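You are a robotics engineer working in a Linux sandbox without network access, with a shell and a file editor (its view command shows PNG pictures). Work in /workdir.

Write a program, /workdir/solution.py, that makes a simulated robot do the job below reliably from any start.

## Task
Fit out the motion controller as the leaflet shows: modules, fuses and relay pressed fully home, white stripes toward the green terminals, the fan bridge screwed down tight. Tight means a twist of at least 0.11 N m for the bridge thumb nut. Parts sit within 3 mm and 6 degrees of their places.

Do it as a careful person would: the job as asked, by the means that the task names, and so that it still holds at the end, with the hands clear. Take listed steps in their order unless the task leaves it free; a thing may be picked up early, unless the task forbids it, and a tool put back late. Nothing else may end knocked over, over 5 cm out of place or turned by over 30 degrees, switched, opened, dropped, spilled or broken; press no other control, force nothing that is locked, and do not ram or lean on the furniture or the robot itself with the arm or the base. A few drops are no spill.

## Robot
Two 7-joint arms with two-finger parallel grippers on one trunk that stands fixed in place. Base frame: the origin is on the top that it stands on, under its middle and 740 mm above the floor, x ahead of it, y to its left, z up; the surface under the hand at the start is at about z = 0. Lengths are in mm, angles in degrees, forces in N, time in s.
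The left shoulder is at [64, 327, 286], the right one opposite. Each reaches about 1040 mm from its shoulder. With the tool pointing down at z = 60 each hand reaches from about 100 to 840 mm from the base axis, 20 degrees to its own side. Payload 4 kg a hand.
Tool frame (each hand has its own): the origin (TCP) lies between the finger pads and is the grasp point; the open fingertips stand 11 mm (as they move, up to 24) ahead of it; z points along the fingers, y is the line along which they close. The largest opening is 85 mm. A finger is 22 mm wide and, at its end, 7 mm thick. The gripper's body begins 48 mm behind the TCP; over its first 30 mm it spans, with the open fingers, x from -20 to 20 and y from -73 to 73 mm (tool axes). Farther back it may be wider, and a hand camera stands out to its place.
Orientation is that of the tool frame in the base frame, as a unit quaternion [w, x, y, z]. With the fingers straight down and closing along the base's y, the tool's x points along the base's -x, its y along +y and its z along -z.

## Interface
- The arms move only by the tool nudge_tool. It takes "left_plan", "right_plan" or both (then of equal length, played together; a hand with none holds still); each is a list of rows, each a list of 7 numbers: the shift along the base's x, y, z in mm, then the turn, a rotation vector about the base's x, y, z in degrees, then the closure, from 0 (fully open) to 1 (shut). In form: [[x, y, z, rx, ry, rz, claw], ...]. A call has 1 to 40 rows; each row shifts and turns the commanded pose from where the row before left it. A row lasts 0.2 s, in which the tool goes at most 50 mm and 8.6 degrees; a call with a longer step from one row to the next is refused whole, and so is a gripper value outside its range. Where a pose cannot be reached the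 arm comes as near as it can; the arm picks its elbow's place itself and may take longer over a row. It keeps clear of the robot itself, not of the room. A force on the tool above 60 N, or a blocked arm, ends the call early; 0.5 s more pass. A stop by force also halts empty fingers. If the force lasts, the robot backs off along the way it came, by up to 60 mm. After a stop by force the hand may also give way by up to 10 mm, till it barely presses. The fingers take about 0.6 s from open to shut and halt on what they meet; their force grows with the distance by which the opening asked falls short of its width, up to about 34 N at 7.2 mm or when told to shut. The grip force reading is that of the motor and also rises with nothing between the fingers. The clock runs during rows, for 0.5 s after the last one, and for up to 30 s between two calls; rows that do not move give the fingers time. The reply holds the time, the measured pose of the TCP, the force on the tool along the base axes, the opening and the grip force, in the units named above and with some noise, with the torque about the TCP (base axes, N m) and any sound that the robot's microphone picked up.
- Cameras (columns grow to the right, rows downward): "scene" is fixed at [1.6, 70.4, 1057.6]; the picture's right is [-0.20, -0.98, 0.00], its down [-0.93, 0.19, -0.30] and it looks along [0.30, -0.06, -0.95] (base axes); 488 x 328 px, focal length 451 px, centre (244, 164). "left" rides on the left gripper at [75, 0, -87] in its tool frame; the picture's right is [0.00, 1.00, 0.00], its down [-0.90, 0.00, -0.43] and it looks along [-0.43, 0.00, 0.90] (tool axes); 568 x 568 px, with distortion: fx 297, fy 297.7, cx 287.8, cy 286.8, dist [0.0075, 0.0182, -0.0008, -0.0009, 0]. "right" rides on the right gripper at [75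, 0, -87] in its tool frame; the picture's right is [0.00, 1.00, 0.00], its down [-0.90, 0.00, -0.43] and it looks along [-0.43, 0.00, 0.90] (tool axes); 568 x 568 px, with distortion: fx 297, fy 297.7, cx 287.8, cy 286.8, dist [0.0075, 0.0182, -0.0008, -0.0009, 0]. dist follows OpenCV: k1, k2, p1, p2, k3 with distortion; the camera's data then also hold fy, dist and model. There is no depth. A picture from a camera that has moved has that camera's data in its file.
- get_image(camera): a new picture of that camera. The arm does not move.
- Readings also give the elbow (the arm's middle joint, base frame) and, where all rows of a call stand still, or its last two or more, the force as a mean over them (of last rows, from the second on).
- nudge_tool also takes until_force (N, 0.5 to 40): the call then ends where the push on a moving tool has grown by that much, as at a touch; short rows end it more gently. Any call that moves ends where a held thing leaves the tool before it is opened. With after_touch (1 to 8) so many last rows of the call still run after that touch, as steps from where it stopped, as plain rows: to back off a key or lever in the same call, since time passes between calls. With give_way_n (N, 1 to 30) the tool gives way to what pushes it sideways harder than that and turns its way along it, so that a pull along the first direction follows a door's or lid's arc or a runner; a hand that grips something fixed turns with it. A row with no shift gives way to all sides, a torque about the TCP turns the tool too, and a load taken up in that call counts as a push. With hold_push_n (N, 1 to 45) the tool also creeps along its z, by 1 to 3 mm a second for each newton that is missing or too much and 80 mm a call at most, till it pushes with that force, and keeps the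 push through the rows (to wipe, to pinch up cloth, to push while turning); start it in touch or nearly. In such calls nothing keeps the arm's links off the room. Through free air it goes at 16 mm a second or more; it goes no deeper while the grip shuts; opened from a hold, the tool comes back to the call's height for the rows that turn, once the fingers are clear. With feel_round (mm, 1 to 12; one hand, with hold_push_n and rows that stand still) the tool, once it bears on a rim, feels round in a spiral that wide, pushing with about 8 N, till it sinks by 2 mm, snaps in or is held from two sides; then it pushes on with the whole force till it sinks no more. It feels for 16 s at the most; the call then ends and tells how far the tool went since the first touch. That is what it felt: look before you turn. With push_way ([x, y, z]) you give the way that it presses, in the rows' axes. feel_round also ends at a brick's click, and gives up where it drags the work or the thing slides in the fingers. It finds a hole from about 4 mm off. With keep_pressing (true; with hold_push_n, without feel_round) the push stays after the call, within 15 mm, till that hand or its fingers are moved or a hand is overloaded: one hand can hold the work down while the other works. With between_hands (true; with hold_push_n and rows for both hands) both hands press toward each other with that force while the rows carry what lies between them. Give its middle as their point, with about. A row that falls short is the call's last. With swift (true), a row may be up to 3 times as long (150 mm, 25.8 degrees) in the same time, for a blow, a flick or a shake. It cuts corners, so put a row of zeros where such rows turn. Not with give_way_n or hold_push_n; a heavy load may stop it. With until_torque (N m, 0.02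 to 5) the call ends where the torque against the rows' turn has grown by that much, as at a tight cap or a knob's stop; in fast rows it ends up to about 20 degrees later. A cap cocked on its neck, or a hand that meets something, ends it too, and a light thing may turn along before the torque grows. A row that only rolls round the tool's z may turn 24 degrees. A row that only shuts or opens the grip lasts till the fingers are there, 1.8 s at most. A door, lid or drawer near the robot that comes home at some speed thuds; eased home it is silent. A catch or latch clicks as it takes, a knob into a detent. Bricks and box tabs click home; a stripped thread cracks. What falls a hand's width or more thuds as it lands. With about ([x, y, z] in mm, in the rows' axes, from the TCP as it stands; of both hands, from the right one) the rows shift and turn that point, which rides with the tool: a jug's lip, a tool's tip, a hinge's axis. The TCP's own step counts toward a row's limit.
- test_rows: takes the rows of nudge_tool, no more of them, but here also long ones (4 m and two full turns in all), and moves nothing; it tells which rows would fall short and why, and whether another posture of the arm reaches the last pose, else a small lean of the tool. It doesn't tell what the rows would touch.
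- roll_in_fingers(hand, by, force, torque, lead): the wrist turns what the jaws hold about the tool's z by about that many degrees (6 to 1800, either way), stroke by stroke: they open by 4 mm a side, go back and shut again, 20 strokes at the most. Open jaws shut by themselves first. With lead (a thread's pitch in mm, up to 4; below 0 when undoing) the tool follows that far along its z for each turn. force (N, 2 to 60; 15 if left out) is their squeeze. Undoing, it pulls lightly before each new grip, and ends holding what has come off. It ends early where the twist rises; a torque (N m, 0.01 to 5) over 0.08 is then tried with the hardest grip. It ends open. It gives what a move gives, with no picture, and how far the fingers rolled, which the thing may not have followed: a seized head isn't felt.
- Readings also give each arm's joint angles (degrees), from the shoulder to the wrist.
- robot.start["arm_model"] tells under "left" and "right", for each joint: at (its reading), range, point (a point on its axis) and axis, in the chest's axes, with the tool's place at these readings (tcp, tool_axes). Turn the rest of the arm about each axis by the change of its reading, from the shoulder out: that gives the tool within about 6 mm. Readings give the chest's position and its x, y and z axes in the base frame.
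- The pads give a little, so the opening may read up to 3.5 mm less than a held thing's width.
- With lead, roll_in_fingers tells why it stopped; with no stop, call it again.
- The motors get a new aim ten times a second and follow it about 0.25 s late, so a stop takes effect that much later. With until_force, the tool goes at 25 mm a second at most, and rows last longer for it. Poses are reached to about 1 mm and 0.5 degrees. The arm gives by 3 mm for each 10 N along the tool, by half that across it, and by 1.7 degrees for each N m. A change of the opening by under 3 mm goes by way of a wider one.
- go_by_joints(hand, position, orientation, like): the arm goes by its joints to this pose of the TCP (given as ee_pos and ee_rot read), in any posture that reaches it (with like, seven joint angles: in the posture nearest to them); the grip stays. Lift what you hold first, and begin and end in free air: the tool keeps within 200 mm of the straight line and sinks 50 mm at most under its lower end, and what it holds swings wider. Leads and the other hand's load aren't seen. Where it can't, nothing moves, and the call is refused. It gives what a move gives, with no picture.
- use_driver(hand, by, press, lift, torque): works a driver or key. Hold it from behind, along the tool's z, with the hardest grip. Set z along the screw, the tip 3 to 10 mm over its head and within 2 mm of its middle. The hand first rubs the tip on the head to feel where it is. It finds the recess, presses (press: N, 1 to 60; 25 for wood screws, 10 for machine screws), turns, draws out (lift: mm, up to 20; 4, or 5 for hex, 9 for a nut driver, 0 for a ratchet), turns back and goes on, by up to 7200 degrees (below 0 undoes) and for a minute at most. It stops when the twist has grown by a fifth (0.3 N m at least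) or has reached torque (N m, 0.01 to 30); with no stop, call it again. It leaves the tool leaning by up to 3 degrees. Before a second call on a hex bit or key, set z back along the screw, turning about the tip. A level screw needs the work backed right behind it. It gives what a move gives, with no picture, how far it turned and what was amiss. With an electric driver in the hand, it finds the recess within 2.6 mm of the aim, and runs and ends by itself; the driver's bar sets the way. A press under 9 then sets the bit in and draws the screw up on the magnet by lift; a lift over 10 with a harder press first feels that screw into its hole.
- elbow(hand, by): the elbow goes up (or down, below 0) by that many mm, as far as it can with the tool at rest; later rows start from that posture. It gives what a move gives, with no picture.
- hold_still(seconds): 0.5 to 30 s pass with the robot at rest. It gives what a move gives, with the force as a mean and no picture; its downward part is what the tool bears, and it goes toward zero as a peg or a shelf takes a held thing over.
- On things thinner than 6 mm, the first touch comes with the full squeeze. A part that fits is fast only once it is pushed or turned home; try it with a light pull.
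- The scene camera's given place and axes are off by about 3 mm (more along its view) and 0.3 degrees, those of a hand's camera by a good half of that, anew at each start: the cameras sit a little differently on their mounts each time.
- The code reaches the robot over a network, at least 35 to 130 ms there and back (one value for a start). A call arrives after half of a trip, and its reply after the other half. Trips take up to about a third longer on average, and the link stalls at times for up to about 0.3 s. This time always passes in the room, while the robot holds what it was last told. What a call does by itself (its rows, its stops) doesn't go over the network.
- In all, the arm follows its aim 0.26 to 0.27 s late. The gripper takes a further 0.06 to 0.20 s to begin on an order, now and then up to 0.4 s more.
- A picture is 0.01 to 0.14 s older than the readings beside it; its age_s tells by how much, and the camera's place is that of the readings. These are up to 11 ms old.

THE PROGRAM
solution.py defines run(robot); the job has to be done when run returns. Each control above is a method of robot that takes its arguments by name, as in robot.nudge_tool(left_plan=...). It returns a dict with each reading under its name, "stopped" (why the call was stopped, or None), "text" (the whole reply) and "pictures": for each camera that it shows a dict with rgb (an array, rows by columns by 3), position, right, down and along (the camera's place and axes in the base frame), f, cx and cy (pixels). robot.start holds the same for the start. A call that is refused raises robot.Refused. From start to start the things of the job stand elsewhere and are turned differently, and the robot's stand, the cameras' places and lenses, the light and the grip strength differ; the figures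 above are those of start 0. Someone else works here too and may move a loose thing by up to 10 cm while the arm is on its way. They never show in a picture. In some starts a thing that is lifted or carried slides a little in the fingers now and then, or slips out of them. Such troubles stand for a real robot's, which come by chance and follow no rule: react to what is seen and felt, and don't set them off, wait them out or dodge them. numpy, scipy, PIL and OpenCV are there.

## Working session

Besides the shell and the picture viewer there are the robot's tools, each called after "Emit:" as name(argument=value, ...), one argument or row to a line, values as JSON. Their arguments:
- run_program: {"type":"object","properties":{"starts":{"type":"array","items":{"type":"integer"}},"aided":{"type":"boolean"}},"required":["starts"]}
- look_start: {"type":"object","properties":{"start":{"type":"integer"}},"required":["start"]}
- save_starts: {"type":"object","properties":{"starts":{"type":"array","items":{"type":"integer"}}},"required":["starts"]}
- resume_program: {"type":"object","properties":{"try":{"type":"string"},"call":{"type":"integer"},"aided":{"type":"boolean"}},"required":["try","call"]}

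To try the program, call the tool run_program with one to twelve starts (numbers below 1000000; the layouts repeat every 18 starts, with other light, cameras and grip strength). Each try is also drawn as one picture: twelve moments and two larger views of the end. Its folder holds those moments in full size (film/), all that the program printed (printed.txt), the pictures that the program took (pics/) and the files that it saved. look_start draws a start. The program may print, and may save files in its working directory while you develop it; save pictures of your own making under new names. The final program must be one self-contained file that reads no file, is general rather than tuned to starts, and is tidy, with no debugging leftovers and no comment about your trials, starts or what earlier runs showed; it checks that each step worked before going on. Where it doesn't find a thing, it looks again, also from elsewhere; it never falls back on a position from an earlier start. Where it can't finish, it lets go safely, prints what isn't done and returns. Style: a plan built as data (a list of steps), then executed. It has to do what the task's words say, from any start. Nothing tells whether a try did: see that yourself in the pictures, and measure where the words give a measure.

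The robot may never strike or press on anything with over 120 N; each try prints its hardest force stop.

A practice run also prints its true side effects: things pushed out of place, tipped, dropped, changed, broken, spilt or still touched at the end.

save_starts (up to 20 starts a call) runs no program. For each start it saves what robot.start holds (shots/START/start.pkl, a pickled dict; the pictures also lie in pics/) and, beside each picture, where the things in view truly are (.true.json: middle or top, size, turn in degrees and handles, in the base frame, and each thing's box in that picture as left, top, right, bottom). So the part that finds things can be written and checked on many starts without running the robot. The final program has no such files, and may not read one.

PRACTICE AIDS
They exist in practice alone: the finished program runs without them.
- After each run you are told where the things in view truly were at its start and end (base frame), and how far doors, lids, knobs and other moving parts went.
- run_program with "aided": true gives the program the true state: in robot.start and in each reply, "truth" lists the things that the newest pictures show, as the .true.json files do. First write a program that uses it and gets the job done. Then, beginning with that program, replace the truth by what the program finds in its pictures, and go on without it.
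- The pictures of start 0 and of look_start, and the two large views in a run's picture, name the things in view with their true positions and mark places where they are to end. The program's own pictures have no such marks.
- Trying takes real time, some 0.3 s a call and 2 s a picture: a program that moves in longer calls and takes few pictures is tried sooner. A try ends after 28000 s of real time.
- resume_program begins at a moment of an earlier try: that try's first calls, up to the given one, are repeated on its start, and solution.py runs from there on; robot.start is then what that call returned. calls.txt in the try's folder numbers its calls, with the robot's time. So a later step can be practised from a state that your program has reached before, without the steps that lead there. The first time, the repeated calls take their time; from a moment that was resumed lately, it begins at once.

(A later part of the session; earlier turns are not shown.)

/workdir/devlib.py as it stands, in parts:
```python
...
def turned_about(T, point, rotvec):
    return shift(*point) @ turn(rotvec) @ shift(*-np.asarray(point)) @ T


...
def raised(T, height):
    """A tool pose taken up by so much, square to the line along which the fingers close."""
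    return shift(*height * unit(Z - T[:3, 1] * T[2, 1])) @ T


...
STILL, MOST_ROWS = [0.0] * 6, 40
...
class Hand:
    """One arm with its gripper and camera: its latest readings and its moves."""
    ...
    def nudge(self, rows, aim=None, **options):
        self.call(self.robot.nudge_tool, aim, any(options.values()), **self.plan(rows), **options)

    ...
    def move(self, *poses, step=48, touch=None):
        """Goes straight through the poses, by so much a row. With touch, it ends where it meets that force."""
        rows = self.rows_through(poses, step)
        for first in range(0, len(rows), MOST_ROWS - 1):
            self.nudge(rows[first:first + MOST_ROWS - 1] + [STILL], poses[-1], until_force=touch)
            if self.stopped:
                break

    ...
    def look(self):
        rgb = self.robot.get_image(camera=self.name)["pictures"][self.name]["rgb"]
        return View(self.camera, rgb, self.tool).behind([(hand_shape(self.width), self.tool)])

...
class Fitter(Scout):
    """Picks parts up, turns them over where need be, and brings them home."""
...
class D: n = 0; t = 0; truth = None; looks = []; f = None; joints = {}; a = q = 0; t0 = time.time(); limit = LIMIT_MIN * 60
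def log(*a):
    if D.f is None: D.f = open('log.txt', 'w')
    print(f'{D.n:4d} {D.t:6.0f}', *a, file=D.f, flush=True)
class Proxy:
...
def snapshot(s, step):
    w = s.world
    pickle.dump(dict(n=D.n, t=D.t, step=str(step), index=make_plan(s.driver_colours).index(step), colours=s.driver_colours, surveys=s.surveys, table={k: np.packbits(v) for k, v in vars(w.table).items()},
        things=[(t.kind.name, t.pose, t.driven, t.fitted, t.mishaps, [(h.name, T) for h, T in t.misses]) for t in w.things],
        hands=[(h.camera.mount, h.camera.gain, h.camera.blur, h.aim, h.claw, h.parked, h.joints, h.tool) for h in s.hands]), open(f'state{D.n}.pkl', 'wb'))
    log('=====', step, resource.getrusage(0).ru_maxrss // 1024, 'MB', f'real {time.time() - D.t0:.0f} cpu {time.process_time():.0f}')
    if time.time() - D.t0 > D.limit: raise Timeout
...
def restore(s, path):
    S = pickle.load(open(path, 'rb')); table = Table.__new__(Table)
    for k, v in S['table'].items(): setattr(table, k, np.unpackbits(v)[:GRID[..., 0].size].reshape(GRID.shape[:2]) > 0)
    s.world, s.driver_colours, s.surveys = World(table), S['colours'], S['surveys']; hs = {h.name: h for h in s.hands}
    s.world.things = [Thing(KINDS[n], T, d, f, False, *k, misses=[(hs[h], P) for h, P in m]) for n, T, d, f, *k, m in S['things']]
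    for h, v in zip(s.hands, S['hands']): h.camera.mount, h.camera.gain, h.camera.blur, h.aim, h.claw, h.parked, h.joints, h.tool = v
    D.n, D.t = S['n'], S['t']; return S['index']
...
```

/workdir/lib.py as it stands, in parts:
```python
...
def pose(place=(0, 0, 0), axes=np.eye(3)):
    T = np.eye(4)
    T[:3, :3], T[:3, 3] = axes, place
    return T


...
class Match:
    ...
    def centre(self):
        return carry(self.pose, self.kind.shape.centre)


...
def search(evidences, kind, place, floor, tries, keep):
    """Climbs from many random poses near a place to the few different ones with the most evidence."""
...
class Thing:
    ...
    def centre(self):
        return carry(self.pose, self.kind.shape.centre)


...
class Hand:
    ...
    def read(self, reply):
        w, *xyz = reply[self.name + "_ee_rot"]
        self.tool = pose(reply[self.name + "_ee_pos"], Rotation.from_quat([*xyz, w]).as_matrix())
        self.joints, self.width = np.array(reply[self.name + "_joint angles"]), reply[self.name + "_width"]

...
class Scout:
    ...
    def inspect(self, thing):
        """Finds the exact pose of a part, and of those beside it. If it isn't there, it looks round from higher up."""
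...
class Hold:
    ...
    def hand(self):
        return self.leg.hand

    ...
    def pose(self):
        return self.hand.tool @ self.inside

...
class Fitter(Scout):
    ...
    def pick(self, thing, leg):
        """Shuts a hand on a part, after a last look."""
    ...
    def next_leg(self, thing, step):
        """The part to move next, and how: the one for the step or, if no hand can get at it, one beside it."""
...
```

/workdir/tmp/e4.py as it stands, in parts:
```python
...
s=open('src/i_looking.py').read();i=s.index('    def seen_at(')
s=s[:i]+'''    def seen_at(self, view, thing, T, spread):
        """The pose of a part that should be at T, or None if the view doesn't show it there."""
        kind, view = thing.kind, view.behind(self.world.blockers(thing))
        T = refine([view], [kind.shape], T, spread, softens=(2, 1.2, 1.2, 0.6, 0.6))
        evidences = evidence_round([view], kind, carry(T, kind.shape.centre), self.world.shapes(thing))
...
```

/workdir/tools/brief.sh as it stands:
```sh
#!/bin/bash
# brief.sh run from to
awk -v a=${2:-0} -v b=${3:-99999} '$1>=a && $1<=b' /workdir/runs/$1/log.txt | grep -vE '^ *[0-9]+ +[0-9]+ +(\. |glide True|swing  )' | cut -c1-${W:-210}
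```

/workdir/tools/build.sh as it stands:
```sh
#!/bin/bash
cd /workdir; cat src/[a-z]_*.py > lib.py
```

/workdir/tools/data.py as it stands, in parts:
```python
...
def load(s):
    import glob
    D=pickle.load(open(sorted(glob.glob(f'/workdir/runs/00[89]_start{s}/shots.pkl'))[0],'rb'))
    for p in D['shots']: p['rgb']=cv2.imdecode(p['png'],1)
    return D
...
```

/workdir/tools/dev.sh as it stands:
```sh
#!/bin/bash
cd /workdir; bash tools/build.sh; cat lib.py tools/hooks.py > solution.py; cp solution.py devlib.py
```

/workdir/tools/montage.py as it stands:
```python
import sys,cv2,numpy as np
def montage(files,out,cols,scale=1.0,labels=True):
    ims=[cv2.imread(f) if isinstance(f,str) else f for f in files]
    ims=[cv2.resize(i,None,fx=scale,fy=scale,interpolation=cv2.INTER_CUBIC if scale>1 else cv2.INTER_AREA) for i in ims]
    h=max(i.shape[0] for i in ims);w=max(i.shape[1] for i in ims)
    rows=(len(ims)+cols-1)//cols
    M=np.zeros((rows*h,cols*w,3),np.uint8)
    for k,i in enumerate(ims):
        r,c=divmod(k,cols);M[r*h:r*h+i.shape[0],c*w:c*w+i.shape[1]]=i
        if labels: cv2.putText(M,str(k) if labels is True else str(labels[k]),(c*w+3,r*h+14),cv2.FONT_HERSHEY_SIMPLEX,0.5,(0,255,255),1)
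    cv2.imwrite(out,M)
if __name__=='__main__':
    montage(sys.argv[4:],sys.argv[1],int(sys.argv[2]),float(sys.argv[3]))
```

```bash
cd /workdir && awk '$1>=505 && $1<=545' runs/020_start44/log.txt | cut -c1-200; ls runs/020_start44 | head -20; ls runs/020_start44/pics | sed -n 1,6p; cat tools/replay.py
```

```text
 505    811    . go_by r  [330.   90.7  83.5] F [-0.7 -0.3  1. ] w 85.1  1s
 505    811 glide True False [0.7 0.3] [ 33.5  47.3 -40.4  92.3  36.3  54.1  33.3]
 508    813    . nudge r  [421.6  26.5  87.9] F [ 0.  -0.8 -0.4] w 85.1  
 509    814    . go_by r  [421.6  26.6  88.7] F [ 0.5  0.3 -0.4] w 85.1  1s
 509    814 glide True False [0.5 0.2] [ 24.6  45.5 -33.7  90.3  29.6  53.3  21.9]
 512    819    . nudge r  [295.3   3.9  88.4] F [-0.2 -0.1  0.3] w 85.1  
 513    820    . go_by r  [295.4   3.8  88.3] F [0.3 0.2 0.3] w 85.1  1s
 513    820 glide True False [0.5 0.2] [ 54.6  30.9  -0.1 111.6   0.3  37.4 -84.8]
 514    820 locate processor q2.1 a0.00 [352.   50.8  20.5] T0 yaw-90 | err [ 0.  -0.2 -0.5] true T0 yaw-90.0 2s
 514    820 leg right last c10+4 tilts 0,0 w12-20 o25.0 grasp [-0.  -0.  35.7] 0s
 516    828    . nudge r  [352.7  49.5 138.3] F [-0.5  1.2  1.1] w 85.1  
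 517    829    . go_by r  [351.7  50.6 137.1] F [-0.3  0.1 -0.1] w 85.1  1s
 517    829 glide True True [0.5 0.3] [ 19.8  46.6 -57.   93.2  42.7  64.2  92.1]
 518    829 seen processor [-0.2 -0.1 -0.   0.   0.   0.1] q2.6 a0.00
 519    831    . nudge r  [351.8  50.6 137. ] F [ 0.9  0.7 -0.1] w 25.0  
 520    832    . nudge r  [352.3  50.6  81.5] F [-0.1  0.1 -0.3] w 25.0  
 521    835    . nudge r {'until_force': 4} [351.7  50.6  46.4] F [ 0.1 -0.5  0.2] w 25.0  
 522    836    . nudge r  [351.9  50.6  46.6] F [ 0.9 -0.4  0.4] w 16.9  
 523    837    . nudge r {'until_force': 5} [351.1  50.6  56.1] F [ 0.2 -0.5 -2.4] w 16.9  
 524    838    . nudge r  [351.9  49.9  87. ] F [-0.1  0.5 -2.4] w 16.9  
 526    844    . nudge r  [ 412.3 -128.    89.9] F [ 5.5  1.8 -1. ] w 17.3 ['heard: pop, pop'] 
 526    844 glide True False [3.7 1.5] [ 25.   30.5  -6.9 112.4   6.8  36.7 -33.3]
 527    846    . nudge r {'until_force': 5} [ 414.8 -128.1   79.6] F [ 1.9 -0.1 -2.1] w 17.3 ['stopped in row 5 (right hand): the force on the tool changed by as muc'] 
 528    847    . nudge r {'until_force': 5} [ 413.9 -127.9   89.3] F [ 2.6  0.7 -1.4] w 17.3  
 529    849    . nudge r  [ 412.5 -128.5  118.8] F [-1.3 -0.3 -2.1] w 17.3  
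 531    855    . nudge r  [349.1  50.   85.1] F [-0.1 -0.5 -2.1] w 17.3  
 531    855 glide True False [3.2 0.5] [ 23.   48.6 -50.   97.2  44.4  55.4  90. ]
 532    857    . nudge r {'until_force': 5} [349.4  49.7  53.6] F [-0.8 -0.6 -1.8] w 17.3  
 533    858    . nudge r {'until_force': 2.5} [349.4  48.9  47.3] F [-0.6 -1.2 -1.1] w 17.3 ['stopped in row 4 (right hand): the force on the tool changed by as muc'] 
 533    858 release [181.9  53.2  -2.4]
 534    859    . nudge r  [349.2  50.5  47.5] F [ 0.5 -0.2 -0.3] w 24.9  
 535    861    . nudge r  [349.6  50.  111.8] F [-0.2 -1.1  0.6] w 24.9  
 535    861 FAIL in advance : something is in the way
 535    861 ===== processor (processor socket) 231 MB real 860 cpu 82
 536    863    . nudge r  [349.4  49.8 112.3] F [ 0.4  0.4 -0.6] w 85.3  
 538    866    . nudge r  [422.4  63.1  87.3] F [0.2 0.5 0.8] w 85.3  
 539    867    . go_by r  [422.7  62.3  87.4] F [ 0.5 -0.1  0.2] w 85.3  1s
 539    867 glide True False [0.1 0.2] [ 27.6  49.  -35.5  84.1  31.5  57.3  48.8]
 542    869    . nudge r  [336.5 -22.8  88.4] F [ 0.2  0.3 -0.5] w 85.3  
 543    870    . go_by r  [335.8 -23.9  87.2] F [ 0.2 -0.7  0. ] w 85.3  1s
 543    870 glide True False [0.5 0.2] [ 18.3  40.  -44.2 109.5  38.1  46.5  66.6]
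calls.txt
film
film.png
log.txt
looks.pkl
pics
printed.txt
solution.py
start.pkl
state1048.pkl
state1063.pkl
state1076.pkl
state1088.pkl
state1188.pkl
state1204.pkl
state121.pkl
state1216.pkl
state1228.pkl
state1324.pkl
state1341.pkl
000_left.json
000_left.png
000_right.json
000_right.png
000_scene.json
000_scene.png
import sys,glob,pickle,os;sys.path.insert(0,'/workdir/tools');sys.path.insert(0,'/workdir')
import devlib
from devlib import *
from devlib import _N
from montage import montage
import data
from data import bright
devlib.D.f=open(os.devnull,'w')
class R: pass
class Run:
    def __init__(s,name):
        s.dir=f'/workdir/runs/{name}';s.looks={}
        with open(s.dir+'/looks.pkl','rb') as f:
            while True:
                try: l=pickle.load(f);s.looks[l['n']]=l
                except EOFError: break
        s.states=sorted(int(os.path.basename(p)[5:-4]) for p in glob.glob(s.dir+'/state*.pkl'))
        r=R();r.start=pickle.load(open(s.dir+'/start.pkl','rb'));s.f=Fitter(r);s.hands={h.name:h for h in s.f.hands}
        pics=sorted(glob.glob(s.dir+'/pics/*.png'),key=lambda p:int(os.path.basename(p).split('_')[0]));pics=[p for p in pics if not os.path.basename(p).startswith('000')]
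        s.pics=dict(zip(sorted(s.looks),pics))
    def at(s,n):
        s.index=restore(s.f,f'{s.dir}/state{max([k for k in s.states if k<=n] or s.states[:1])}.pkl');s.step=make_plan(s.f.driver_colours)[s.index];return s.f
    def view(s,n):
        l=s.looks[n];rgb=cv2.imread(s.pics[n])[...,::-1].copy();devlib.D.truth=l['truth']
        v=View(s.hands[l['hand']].camera,rgb,l['tool']).behind([(hand_shape(l['width']),l['tool'])]);v.n=n;return v
    def views(s,a,b): return [s.view(n) for n in sorted(s.looks) if a<=n<=b]
    def near(s,name,p=None):
        ts=[t for t in s.f.world.things if t.kind.name==name];return ts[0] if p is None else min(ts,key=lambda t:np.linalg.norm(t.centre[:2]-p[:2]))
def crop(v,c,half=30,size=220):
    p=v.project(np.array(c,float));k=half*v.camera.focal[0]/max(carry(inv(v.eye),c)[2],30)
    M=np.array([[size/2/k,0,size/2-p[0]*size/2/k],[0,size/2/k,size/2-p[1]*size/2/k]])
    return bright(cv2.warpAffine(v.rgb,M,(size,size),flags=cv2.INTER_CUBIC)*v.camera.gain*255,230),M
def outline(v,shape,T,c=None,half=30,size=220,im=None,col=(0,255,0)):
    c=carry(T,shape.centre) if c is None else c;im0,M=crop(v,c,half,size);im=im0 if im is None else im
    for _,o,b,t in shape.solids[-8:]:
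        px=v.project(carry(T,[(*q,z) for q in o for z in(b,t)]))@M[:,:2].T+M[:,2];cv2.polylines(im,[cv2.convexHull(np.int32(px))],True,col,1)
    return im
```

```bash
cd /workdir && ls runs/020_start44/film; cat runs/020_start44/printed.txt | cut -c1-250 | head -70
```

```text
00_0s.png
01_66s.png
02_128s.png
03_225s.png
04_347s.png
05_537s.png
06_877s.png
07_1084s.png
08_1338s.png
09_1647s.png
10_2035s.png
11_2376s.png
Fitted: red driver (axis 1 socket)
Fitted: purple driver (axis 2 socket)
Fitted: red driver (axis 3 socket)
Fitted: purple driver (axis 4 socket)
Fitted: purple driver (axis 5 socket)
Fitted: blue fuse (15 A socket)
Fitted: yellow fuse (20 A socket)
Fitted: relay (relay socket)
Fitted: radio (radio socket)
processor (processor socket): something is in the way
processor (processor socket): it slipped out of the fingers
processor (processor socket): something is in the way
processor (processor socket): something is in the way
processor (processor socket): something is in the way
Fitted: processor (processor socket)
spacer (first stud): it did not slide down
Fitted: spacer (first stud)
Fitted: spacer (second stud)
fan bridge (both studs): no hand can get hold of it where it lies
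fan bridge (both studs): no hand can get hold of it where it lies
fan bridge (both studs): no hand can get hold of it where it lies
fan bridge (both studs): no hand can get hold of it where it lies
fan bridge (both studs): no hand can get hold of it where it lies
fan bridge (both studs): no hand can get hold of it where it lies
fan bridge (both studs): no hand can get hold of it where it lies
fan bridge (both studs): no hand can get hold of it where it lies
fan bridge (both studs): no hand can get hold of it where it lies
fan bridge (both studs): no hand can get hold of it where it lies
fan bridge (both studs): no hand can get hold of it where it lies
fan bridge (both studs): no hand can get hold of it where it lies
fan bridge (both studs): no hand can get hold of it where it lies
fan bridge (both studs): no hand can get hold of it where it lies
Not done: fan bridge (both studs), thumb nut (first stud), thumb nut (second stud)
```

View /workdir/runs/020_start44/film.png

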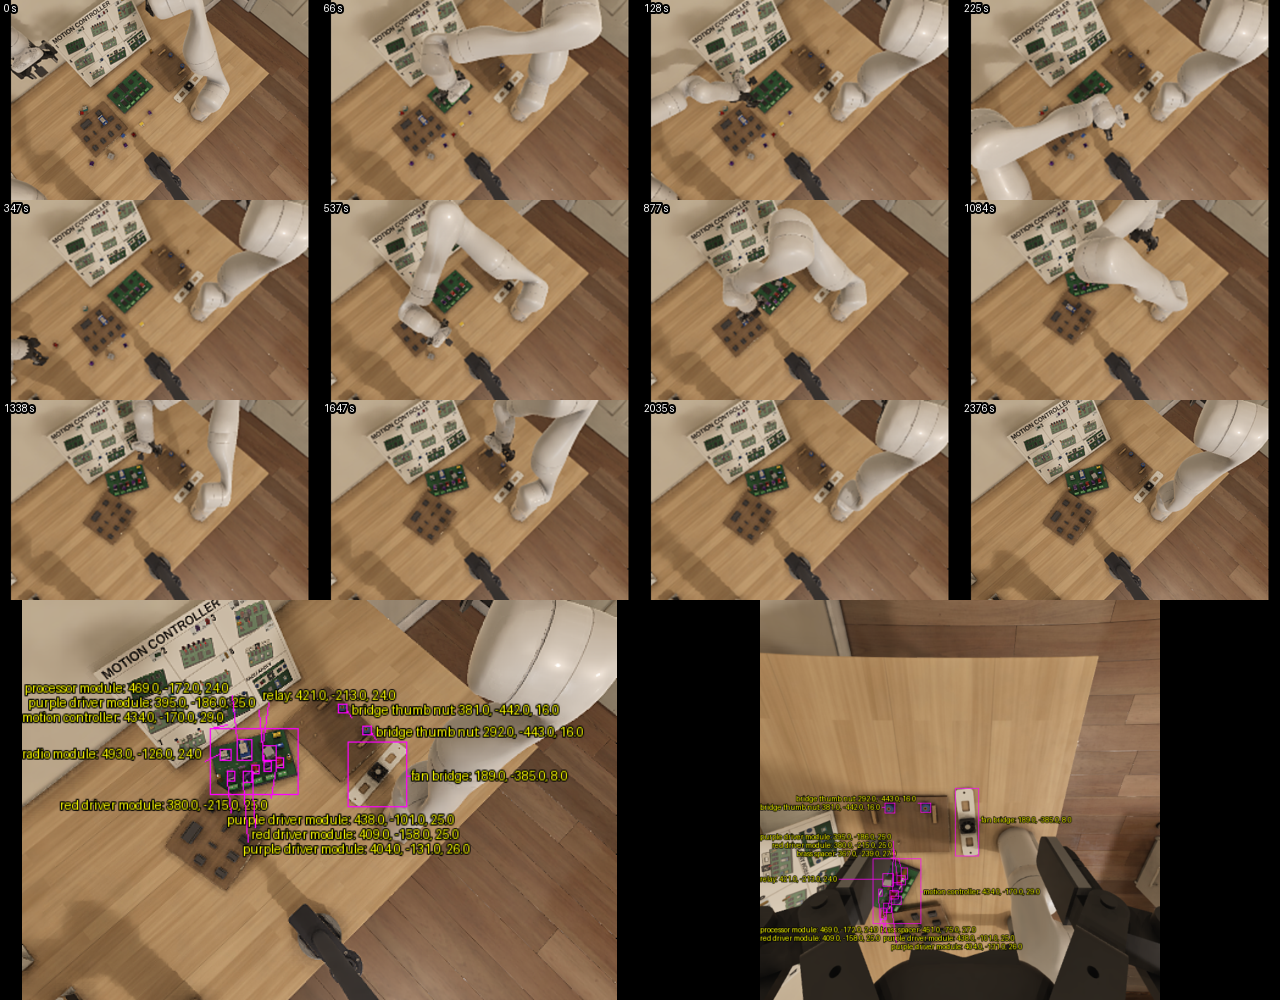

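```bash
cd /workdir && cat > tmp/t70.py <<'E'
import glob,re
for f in sorted(glob.glob('runs/0*/log.txt')):
    L=open(f).read().split('\n'); loc=''
    for i,l in enumerate(L):
        if ' locate ' in l and (i==0 or ' locate ' not in L[i-1]): loc=l
        if "{'until_force': 5}" in l and i>1 and "{'until_force': 4}" in L[i-2]:
            F=lambda s:[float(x) for x in re.search(r'F \[([^\]]*)\]',s).group(1).split()] if 'F [' in s else [0,0,0]
            a,b,c=F(L[i-1]),F(l),F(L[i+1])
            m=re.search(r'locate (\w+(?: \w+)?) .*?\[([^\]]*)\] T(\d+)',loc)
            if not m: continue
            z=float(m.group(2).split()[2]); name=m.group(1)
            held=(('processor' in name or 'fuse' in name or 'radio' in name) and z>19 or 'driver' in name and z>20 or 'relay' in name and z>24) and int(m.group(3))<8
            if held or abs(b[2])>1.5 or abs(c[2])>1.5: print(f[5:17],l[:5],name,m.group(2),'T',m.group(3),a,b,c,'stop' in l, 'heard' in l+L[i+1])
E
python3 tmp/t70.py
```

```text
014_start1/l  573  yellow fuse 446.5   6.2   2.5 T 87 [-1.1, -1.6, 13.1] [-1.1, 2.0, 5.2] [0.8, -0.6, 0.7] False False
014_start17/  140  red driver 272.8 128.4  27.6 T 0 [-0.2, 0.3, 0.9] [0.0, 0.9, -0.5] [0.6, -0.2, -0.5] False False
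014_start9/l  508  purple driver  338.3 -212.6   24.8 T 2 [-1.3, 0.0, 0.4] [-0.4, 1.5, -0.9] [0.5, 2.5, 0.3] True False
017_start19/  621  yellow fuse 361.2 -57.5  24.4 T 0 [0.5, -0.3, 0.1] [-0.4, -0.4, 0.2] [-0.1, -0.8, -0.9] True False
017_start20/  483  yellow fuse 281.7 290.9   2.5 T 87 [0.5, -0.3, -0.1] [0.5, 0.7, -1.7] [1.0, 0.5, -1.0] False False
017_start29/  730  fan bridge  308.  -352.3   13.  T 4 [-0.6, 0.4, -0.3] [0.4, -0.8, -0.5] [0.0, -0.4, -1.6] False False
020_start42/  378  yellow fuse 383.5 103.5  21.8 T 1 [0.6, -0.1, 0.4] [0.7, 0.5, -2.2] [0.0, 0.6, -1.2] False False
020_start42/  412  yellow fuse 383.7 103.8  23.3 T 2 [0.2, 0.0, 1.0] [-0.1, 0.2, -2.0] [0.0, 0.3, -1.9] False False
020_start42/  446  yellow fuse 384.1 103.5  23.9 T 2 [-0.9, 1.0, 0.8] [0.2, 0.5, -2.1] [-0.4, 0.5, 0.2] False False
020_start42/  474  yellow fuse 391.3 104.5  23.5 T 0 [-0.1, 0.8, 0.0] [-0.3, -0.3, -1.7] [0.1, -0.3, -2.2] False False
020_start44/  523  processor 352.   50.8  20.5 T 0 [0.9, -0.4, 0.4] [0.2, -0.5, -2.4] [-0.1, 0.5, -2.4] False False
020_start44/  557  processor 350.1  50.6  21.3 T 0 [0.5, 0.5, -0.3] [0.2, 0.2, -1.7] [0.1, -0.6, -2.1] False False
020_start44/  584  processor 369.2 -15.9  30.  T 5 [0.2, -0.4, 0.4] [-0.6, 0.5, -2.2] [0.0, 0.0, -1.5] False False
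020_start44/  618  processor 370.6 -14.9  30.9 T 6 [0.3, -0.9, 0.5] [-1.0, 0.1, -2.0] [0.0, 0.3, -2.0] False False
020_start44/  738  processor 368.4 -15.9  30.3 T 5 [0.5, 0.0, -0.5] [0.2, -0.5, -2.3] [0.4, 0.0, -1.8] False False
020_start48/  456  yellow fuse 268.  257.1   2.1 T 87 [-1.5, -3.0, 11.7] [1.1, 0.2, 3.9] [0.2, -0.2, 0.7] False False
020_start51/  401  yellow fuse  193.7 -118.2    2.5 T 87 [-0.8, -0.3, 0.7] [0.9, 0.1, -0.6] [-0.3, -0.6, 1.7] False False
```

```bash
cd /workdir && W=170 tools/brief.sh 020_start42 | awk '/yellow/{f=1} f' | head -70
```

```text
 357    592 ===== yellow fuse (20 A socket) 237 MB real 567 cpu 58
 369    604 locate yellow fuse q2.3 a0.00 [383.5 103.5  21.8] T1 yaw87 | err [-0.5  0.5  0.8] true T0 yaw87.0 1s
 369    604 leg right last c15+2 tilts 1,0 w15-22 o27.1 grasp [-0. -0. 33.] 1s
 373    612 seen yellow fuse [ 0.1 -0.1  0.  -0.  -0.   0.5] q2.5 a0.00
 388    637 release [ 76.1 181.   -1.3]
 390    640 FAIL in advance : something is in the way
 390    640 ===== yellow fuse (20 A socket) 238 MB real 623 cpu 61
 403    657 locate yellow fuse q2.3 a0.00 [383.7 103.8  23.3] T2 yaw-94 | err [-0.3 -0.2  1.3] true T0 yaw86.0 1s
 403    657 leg right last c15+2 tilts 2,0 w15-22 o27.1 grasp [-0. -0. 33.] 0s
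 407    667 seen yellow fuse [-0.1  0.   0.  -0.   0.   0.1] q2.3 a0.00
 422    691 release [ -74.9 -180.9    0.1]
 424    694 FAIL in advance : something is in the way
 424    694 ===== yellow fuse (20 A socket) 238 MB real 684 cpu 64
 437    709 locate yellow fuse q2.3 a0.00 [384.1 103.5  23.9] T2 yaw-94 | err [ 0.1 -0.5  0.9] true T1 yaw86.0 2s
 437    709 leg right last c18+2 tilts 2,0 w1-8 o13.8 grasp [-0.   0.  41.2] 0s
 441    715 seen yellow fuse [ 0.   0.3 -0.  -0.  -0.  -0.6] q2.3 a0.00
 447    724 release [ -77.4 -181.1   39.6]
 449    728 FAIL in advance : it slipped out of the fingers
 449    728 ===== yellow fuse (20 A socket) 239 MB real 718 cpu 67
 462    741 locate yellow fuse q1.6 a0.00 [391.3 104.5  23.5] T0 yaw-94 | err [0.3 0.5 0.5] true T1 yaw85.0 2s
 462    741 leg left last c21+2 tilts 0,0 w15-22 o27.1 grasp [-0. -0. 33.] 0s
 469    756 seen yellow fuse [-0.1 -0.3  0.   0.   0.   0.4] q2.2 a0.00
 484    781 release [ 83.6 180.7  -5. ]
 486    784 FAIL in advance : something is in the way
 540    856 FAIL in survey : the controller is not to be seen
 540    856 FAIL in survey : the controller is not to be seen
 540    856 ===== yellow fuse (20 A socket) 239 MB real 830 cpu 73
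 550    874 locate yellow fuse q2.5 a0.00 [385.3 102.7   2.8] T87 yaw106 | err [-0.7 -0.3 -0.2] true T87 yaw106.0 2s
 550    874 NO LEG
 550    874 FAIL in advance : no hand can get hold of it where it lies
 550    874 ===== yellow fuse (20 A socket) 239 MB real 847 cpu 76
 562    890 locate yellow fuse q2.3 a0.00 [385.4 102.9   2.6] T87 yaw105 | err [-0.6 -0.1 -0.4] true T87 yaw106.0 2s
 562    890 NO LEG
 562    890 FAIL in advance : no hand can get hold of it where it lies
 562    890 ===== yellow fuse (20 A socket) 239 MB real 863 cpu 78
 574    905 locate yellow fuse q1.0 a0.00 [389.4 103.   10.5] T87 yaw94 | err [ 3.4 -0.   7.5] true T87 yaw106.0 1s
 574    905 leg right to [358.1 294.8   2. ] c89+1 tilts 0,0 w1-26 o32.0 grasp [ -4.6 -21.4  23.2] 0s
 578    910 seen yellow fuse [-0.3  0.1  0.   0.  -0.  -0.4] q1.8 a0.00
 582    917 release [-193.6   -9.1  -26.3]
 584    920 FAIL in advance : the fingers shut to 0 mm, which doesn't fit the part
 638   1007 FAIL in survey : the controller is not to be seen
 638   1007 FAIL in survey : the controller is not to be seen
 638   1007 ===== yellow fuse (20 A socket) 239 MB real 941 cpu 84
 650   1024 locate yellow fuse q2.3 a0.00 [385.4 103.    2.6] T87 yaw106 | err [-0.6 -0.  -0.4] true T87 yaw106.0 2s
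 650   1024 NO LEG
 650   1024 FAIL in advance : no hand can get hold of it where it lies
 650   1024 ===== yellow fuse (20 A socket) 239 MB real 957 cpu 87
 662   1044 locate yellow fuse q2.5 a0.00 [385.5 102.9   2.7] T87 yaw106 | err [-0.5 -0.1 -0.3] true T87 yaw106.0 2s
 662   1044 NO LEG
 662   1044 FAIL in advance : no hand can get hold of it where it lies
 662   1044 ===== yellow fuse (20 A socket) 239 MB real 973 cpu 90
 674   1059 locate yellow fuse q2.6 a0.00 [385.3 102.8   2.2] T87 yaw106 | err [-0.7 -0.2 -0.8] true T87 yaw106.0 2s
 674   1059 NO LEG
 674   1059 FAIL in advance : no hand can get hold of it where it lies
 730   1141 FAIL in survey : the controller is not to be seen
 730   1141 FAIL in survey : the controller is not to be seen
 730   1141 ===== yellow fuse (20 A socket) 239 MB real 1049 cpu 96
 742   1160 locate yellow fuse q2.6 a0.00 [385.4 102.8   2.9] T87 yaw106 | err [-0.6 -0.2 -0.1] true T87 yaw106.0 1s
 742   1160 NO LEG
 742   1160 FAIL in advance : no hand can get hold of it where it lies
```

```bash
cd /workdir && cat > tmp/exp.py <<'E'
w=fitter.world
cands=[(t,s) for s in plan for t in w.loose if t.kind.name==s.part and t.kind.name in('processor','yellow fuse')]
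thing,step=max(cands,key=lambda c:c[0].centre[2])
fitter.inspect(thing)
thing,leg=fitter.next_leg(thing,step)
hold=fitter.pick(thing,leg)
log('PICKED',D.n,thing.kind.name,hold.pose[:3,3],hold.hand.name)
pickle.dump(dict(hand=hold.hand.name,pose=hold.pose,tool=hold.hand.tool,trays=[(t.kind.name,t.pose) for t in w.things if t.kind.flat]),open('exp.pkl','wb'))
snapshot(fitter,step)
E
echo "20, [], 0" > tmp/dev.txt; tools/dev.sh
```

```text
(no output)
```

Emit:
run_program(
  starts=[44,42],
  aided=true,
)

```text
start 44: the program ran to its end; ended at 195 s after 108 calls; force stops 0; side effects: ctl processor8 is still touched; picture: runs/021_start44/film.png
truly, at the start (base frame, mm): motion controller middle [378.0, -146.0, 29.0], turned 92.0 degrees; brass spacer middle [329.0, -520.0, 15.0], turned -126.0 degrees; brass spacer middle [469.0, -376.0, 15.0], turned -134.0 degrees; fan bridge middle [189.0, -385.0, 8.0], turned 96.0 degrees; red driver module middle [197.0, -12.0, 11.0], turned 90.0 degrees; purple driver module middle [231.0, 220.0, 11.0], turned 33.0 degrees; red driver module middle [459.0, 109.0, 8.0], turned 53.0 degrees; purple driver module middle [186.0, 50.0, 11.0], turned 79.0 degrees; purple driver module middle [223.0, -142.0, 11.0], turned 82.0 degrees; blue fuse middle [228.0, 28.0, 3.0], turned 98.0 degrees; yellow fuse middle [209.0, -75.0, 3.0], turned -94.0 degrees; relay middle [194.0, 131.0, 15.0], turned 116.0 degrees; processor module middle [352.0, 51.0, 21.0], turned -90.0 degrees; radio module middle [463.0, 80.0, 10.0], turned -117.0 degrees; bridge thumb nut middle [291.0, -437.0, 16.0], turned -112.0 degrees; bridge thumb nut middle [380.0, -437.0, 16.0], turned 145.0 degrees
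truly, at the end (base frame, mm): motion controller middle [378.0, -146.0, 29.0], turned 92.0 degrees; brass spacer middle [329.0, -520.0, 15.0], turned -126.0 degrees; fan bridge middle [189.0, -385.0, 8.0], turned 96.0 degrees; red driver module middle [197.0, -12.0, 11.0], turned 90.0 degrees; purple driver module middle [231.0, 220.0, 11.0], turned 33.0 degrees; red driver module middle [459.0, 109.0, 8.0], turned 53.0 degrees; purple driver module middle [186.0, 50.0, 11.0], turned 79.0 degrees; purple driver module middle [223.0, -142.0, 11.0], turned 82.0 degrees; blue fuse middle [228.0, 28.0, 3.0], turned 98.0 degrees; yellow fuse middle [209.0, -75.0, 3.0], turned -94.0 degrees; relay middle [194.0, 131.0, 15.0], turned 116.0 degrees; processor module middle [352.0, 50.0, 21.0], turned -90.0 degrees; radio module middle [463.0, 80.0, 10.0], turned -117.0 degrees; bridge thumb nut middle [291.0, -437.0, 16.0], turned -112.0 degrees; bridge thumb nut middle [380.0, -437.0, 16.0], turned 145.0 degrees; module board middle [338.0, 90.0, 8.0], turned -90.0 degrees

start 42: the program ran to its end; ended at 193 s after 110 calls; force stops 0; side effects: ctl fuse6 is still touched; picture: runs/021_start42/film.png
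truly, at the start (base frame, mm): motion controller middle [255.0, -138.0, 29.0], turned -174.0 degrees; brass spacer middle [421.0, -260.0, 15.0], turned 106.0 degrees; brass spacer middle [470.0, -188.0, 15.0], turned -128.0 degrees; fan bridge middle [348.0, -415.0, 24.0], turned 0.0 degrees; red driver module middle [218.0, 174.0, 11.0], turned 143.0 degrees; purple driver module middle [465.0, -12.0, 10.0], turned 173.0 degrees; red driver module middle [200.0, -277.0, 11.0], turned -93.0 degrees; purple driver module middle [445.0, -42.0, 11.0], turned -51.0 degrees; purple driver module middle [312.0, -6.0, 19.0], turned -5.0 degrees; blue fuse middle [182.0, 105.0, 3.0], turned 46.0 degrees; yellow fuse middle [384.0, 103.0, 21.0], turned 87.0 degrees; relay middle [364.0, 157.0, 23.0], turned -84.0 degrees; processor module middle [208.0, -6.0, 10.0], turned 108.0 degrees; radio module middle [171.0, 59.0, 10.0], turned -30.0 degrees; bridge thumb nut middle [361.0, -539.0, 8.0], turned -80.0 degrees; bridge thumb nut middle [457.0, -279.0, 8.0], turned -94.0 degrees
truly, at the end (base frame, mm): motion controller middle [255.0, -138.0, 29.0], turned -174.0 degrees; brass spacer middle [421.0, -260.0, 15.0], turned 106.0 degrees; brass spacer middle [470.0, -188.0, 15.0], turned -128.0 degrees; fan bridge middle [348.0, -415.0, 24.0], turned 0.0 degrees; red driver module middle [218.0, 174.0, 11.0], turned 143.0 degrees; purple driver module middle [465.0, -12.0, 10.0], turned 173.0 degrees; red driver module middle [200.0, -277.0, 11.0], turned -93.0 degrees; purple driver module middle [445.0, -42.0, 11.0], turned -51.0 degrees; purple driver module middle [312.0, -6.0, 19.0], turned -5.0 degrees; blue fuse middle [182.0, 105.0, 3.0], turned 46.0 degrees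; yellow fuse middle [384.0, 103.0, 21.0], turned 87.0 degrees; relay middle [364.0, 157.0, 23.0], turned -84.0 degrees; processor module middle [208.0, -6.0, 10.0], turned 108.0 degrees; radio module middle [171.0, 59.0, 10.0], turned -30.0 degrees; bridge thumb nut middle [361.0, -539.0, 8.0], turned -80.0 degrees; bridge thumb nut middle [457.0, -279.0, 8.0], turned -94.0 degrees
```

```bash
cd /workdir && tail -3 runs/021_start44/calls.txt | cut -c1-150; tail -2 runs/021_start42/calls.txt | cut -c1-150; grep PICKED runs/021_*/log.txt; cat > tmp/x_head.py <<'E'
import sys,pickle;sys.path.insert(0,'/workdir')
from devlib import *
def setup(robot):
    name=open('/workdir/tmp/resume.txt').read().split()[0]
    robot=Proxy(robot)
    first=pickle.load(open(f'/workdir/runs/{name}/start.pkl','rb'))
    robot.start=first|robot.start|dict(pictures=first['pictures']);f=Fitter(robot)
    import glob
    restore(f,glob.glob(f'/workdir/runs/{name}/state*.pkl')[0]);E=pickle.load(open(f'/workdir/runs/{name}/exp.pkl','rb'))
    h=[h for h in f.hands if h.name==E['hand']][0]
    old=Hand.read
    def read(s,r): old(s,r); s.tq=np.array(r[s.name+'_torque']); s.F=np.array(r[s.name+'_wrist_force']); s.rep=r
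    Hand.read=read
    return f,h,E
E
cat tmp/x_head.py > solution.py; cat >> solution.py <<'E'
def run(robot):
    f,h,E=setup(robot);T0=h.aim;p=E['pose'][:3,3]
    h.nudge([STILL]*4,h.aim);log(h.text);log([k for k in h.rep])
    for a in (2,4,6,9,12,0,-4,-8,-12,0):
        h.move(turned_about(T0,p,a*T0[:3,0]));log('rock',a,h.tq*100)
    h.move(raised(h.aim,10),step=5);h.nudge([STILL]*4,h.aim);h.look()
E
echo 021_start44 > tmp/resume.txt
```

```text
106 191.0 s nudge_tool
107 193.7 s nudge_tool
108 194.7 s nudge_tool
109 191.4 s nudge_tool
110 192.5 s nudge_tool
runs/021_start42/log.txt: 110    192 PICKED 110 yellow fuse [382.5 103.6  11.7] left
runs/021_start44/log.txt: 108    195 PICKED 108 processor [352.2  50.3  11.1] left
```

Emit:
resume_program(
  try="021_start44",
  call=108,
)

```text
start 44: the program ran to its end; ended at 210 s after 14 calls; force stops 0; side effects: ctl processor8 is still touched; picture: runs/022_start44/film.png
truly, at the start (base frame, mm): motion controller middle [378.0, -146.0, 29.0], turned 92.0 degrees; brass spacer middle [329.0, -520.0, 15.0], turned -126.0 degrees; brass spacer middle [469.0, -376.0, 15.0], turned -134.0 degrees; fan bridge middle [189.0, -385.0, 8.0], turned 96.0 degrees; red driver module middle [197.0, -12.0, 11.0], turned 90.0 degrees; purple driver module middle [231.0, 220.0, 11.0], turned 33.0 degrees; red driver module middle [459.0, 109.0, 8.0], turned 53.0 degrees; purple driver module middle [186.0, 50.0, 11.0], turned 79.0 degrees; purple driver module middle [223.0, -142.0, 11.0], turned 82.0 degrees; blue fuse middle [228.0, 28.0, 3.0], turned 98.0 degrees; yellow fuse middle [209.0, -75.0, 3.0], turned -94.0 degrees; relay middle [194.0, 131.0, 15.0], turned 116.0 degrees;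 processor module middle [352.0, 51.0, 21.0], turned -90.0 degrees; radio module middle [463.0, 80.0, 10.0], turned -117.0 degrees; bridge thumb nut middle [291.0, -437.0, 16.0], turned -112.0 degrees; bridge thumb nut middle [380.0, -437.0, 16.0], turned 145.0 degrees
truly, at the end (base frame, mm): motion controller middle [378.0, -146.0, 29.0], turned 92.0 degrees; brass spacer middle [329.0, -520.0, 15.0], turned -126.0 degrees; fan bridge middle [189.0, -385.0, 8.0], turned 96.0 degrees; red driver module middle [197.0, -12.0, 11.0], turned 90.0 degrees; purple driver module middle [231.0, 220.0, 11.0], turned 33.0 degrees; purple driver module middle [186.0, 50.0, 11.0], turned 79.0 degrees; purple driver module middle [223.0, -142.0, 11.0], turned 82.0 degrees; blue fuse middle [228.0, 28.0, 3.0], turned 98.0 degrees; yellow fuse middle [209.0, -75.0, 3.0], turned -94.0 degrees; relay middle [194.0, 131.0, 15.0], turned 116.0 degrees; processor module middle [353.0, 50.0, 31.0], turned -90.0 degrees; radio module middle [463.0, 80.0, 10.0], turned -117.0 degrees; bridge thumb nut middle [291.0, -437.0, 16.0], turned -112.0 degrees; bridge thumb nut middle [380.0, -437.0, 16.0], turned 145.0 degrees; module board middle [339.0, 89.0, 16.0], turned -90.0 degrees; controller leaflet middle [629.0, -222.0, 133.0], turned -91.0 degrees
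```

```bash
cd /workdir && cat runs/$(ls runs | tail -1)/log.txt | cut -c1-400
```

```text
 109    196    . nudge l  [351.8  50.3  46.9] F [-0.1  0.1  0.1] w 16.4  
 109    196 time_s: 196.2
left_ee_pos: [351.8, 50.3, 46.9]
left_ee_rot: [-0.001, -0.001, 1.0, -0.001]
left_wrist_force: [-0.1, 0.1, 0.1]
left_mean force: [0.26, 0.11, 0.29]
left_torque: [0.01, -0.01, -0.03]
left_width: 16.4
left_gripper_force: 29.9
left_joint angles: [11.5, 47.2, -48.9, 112.8, 51.3, 44.8, 88.9]
left_elbow: [362.7, 276.6, 577.6]
right_ee_pos: [200.0, -600.3, 390.2]
right_ee_rot: [0.0, 0.866, 0.501, 0.001]
right_wrist_force: [0.8, -0.1, 0.0]
right_mean force: [-0.2, 0.23, -0.18]
right_torque: [0.02, 0.01, -0.02]
right_width: 85.0
right_gripper_force: 0.2
right_joint angles: [-47.3, -1.8, 15.1, 93.0, 0.4, 88.8, 122.4]
right_elbow: [48.7, -325.9, 706.4]
left joints allow a turn about the tool's z of: [100.0, -360.0]
chest position: [-0.0, 0.1, 285.9]
chest axes: [[1.0, 0.0, 0.0], [0.0, 1.0, 0.0], [0.0, 0.0, 1.0]]
 109    196 ['stopped', 'text', 'time_s', 'left_ee_pos', 'left_ee_rot', 'left_wrist_force', 'left_mean force', 'left_torque', 'left_width', 'left_gripper_force', 'left_joint angles', 'left_elbow', 'right_ee_pos', 'right_ee_rot', 'right_wrist_force', 'right_mean force', 'right_torque', 'right_width', 'right_gripper_force', 'right_joint angles', 'right_elbow', "left joints allow a turn about the too
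 110    197    . nudge l  [352.   51.6  47.3] F [-0.4  0.7  3. ] w 16.4  
 110    197 rock 2 [10.  3.  6.]
 111    198    . nudge l  [351.7  52.7  47.5] F [ 0.5 -1.3  2.8] w 16.4  
 111    198 rock 4 [26.  5.  1.]
 112    199    . nudge l  [351.9  53.9  47.4] F [-0.3 -1.1  1.4] w 17.2  
 112    199 rock 6 [27.  5. -1.]
 113    200    . nudge l  [351.8  55.1  47. ] F [-0.2 -2.8  4.7] w 17.2  
 113    200 rock 9 [34. 11.  4.]
 114    201    . nudge l  [351.7  56.9  46.9] F [ 0.7 -0.9  3.9] w 17.3  
 114    201 rock 12 [47.  3. 15.]
 115    203    . nudge l  [351.7  50.9  45.9] F [0.4 0.7 0.5] w 17.0  
 115    203 rock 0 [-12.  -2.  -1.]
 116    204    . nudge l  [352.3  47.5  46.4] F [ 0.5 -0.7  1.9] w 16.8  
 116    204 rock -4 [-25.   1.   1.]
 117    205    . nudge l  [352.5  45.8  47.1] F [-1.   0.7  1.5] w 17.1  
 117    205 rock -8 [-29.   5.   0.]
 118    206    . nudge l  [352.5  43.1  47.1] F [-1.2  1.3  3.6] w 17.1  
 118    206 rock -12 [-32.   4.  -9.]
 119    207    . nudge l  [352.5  51.1  46.5] F [-0.1 -0.2  0.3] w 17.1  
 119    207 rock 0 [16. -2. -3.]
 120    208    . nudge l  [352.4  50.5  56.3] F [ 0.5  0.3 -1.7] w 17.1  
 121    210    . nudge l  [352.3  50.6  56.2] F [-0.4  0.1 -2.5] w 17.1  
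```

```bash
cd /workdir && grep -c "heard: .*pop" runs/0*/log.txt | grep -v ":0"; grep -ho "heard: [a-z, ]*" runs/0{17,19,20}*/log.txt | sort | uniq -c; cat > tmp/t71.py <<'E'
import glob,re,numpy as np,collections
K=collections.defaultdict(list);B=[]
for f in sorted(glob.glob('runs/0[12]*/log.txt')):
    L=open(f).read().split('\n'); name=''
    F=lambda s:[float(x) for x in re.search(r'F \[([^\]]*)\]',s).group(1).split()] if 'F [' in s else [0,0,0]
    for h in 'lr':
        z=[F(l)[2] for l in L if f'go_by {h}' in l and 'w 8' in l]
        if len(z)>30: B.append((np.mean(z),np.std(z),np.mean(z[:15]),np.mean(z[-15:])))
    for i,l in enumerate(L):
        if '=====' in l: name=l.split('=====')[1].split('(')[0]
        if "{'until_force': 5}" in l and i>1 and "{'until_force': 4}" in L[i-2] and 'start4[24]' not in f: K[name].append(F(L[i+1])[2])
for k,v in K.items(): print(k,len(v),np.median(v).round(2),np.std(v).round(2))
B=np.array(B);print(B.mean(0),B.std(0),B.min(0),B.max(0))
E
python3 tmp/t71.py
```

```text
runs/020_start44/log.txt:1
      1 heard: pop, pop
    219 heard: snap
 red driver  100 -0.05 0.56
 purple driver  161 -0.2 0.49
 blue fuse  79 0.1 0.48
 yellow fuse  94 0.0 0.63
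 relay  43 -0.4 0.46
 radio  31 -0.2 0.56
 processor  52 -0.2 0.66
 spacer  76 -0.3 0.56
 fan bridge  35 -0.6 0.55
 thumb nut  80 -0.2 0.48
[0.00754514 0.49109413 0.00368421 0.00570175] [0.05397508 0.04151424 0.11231428 0.12878971] [-0.12164948  0.39812794 -0.23333333 -0.34666667] [0.11298701 0.58148395 0.26       0.30666667]
```

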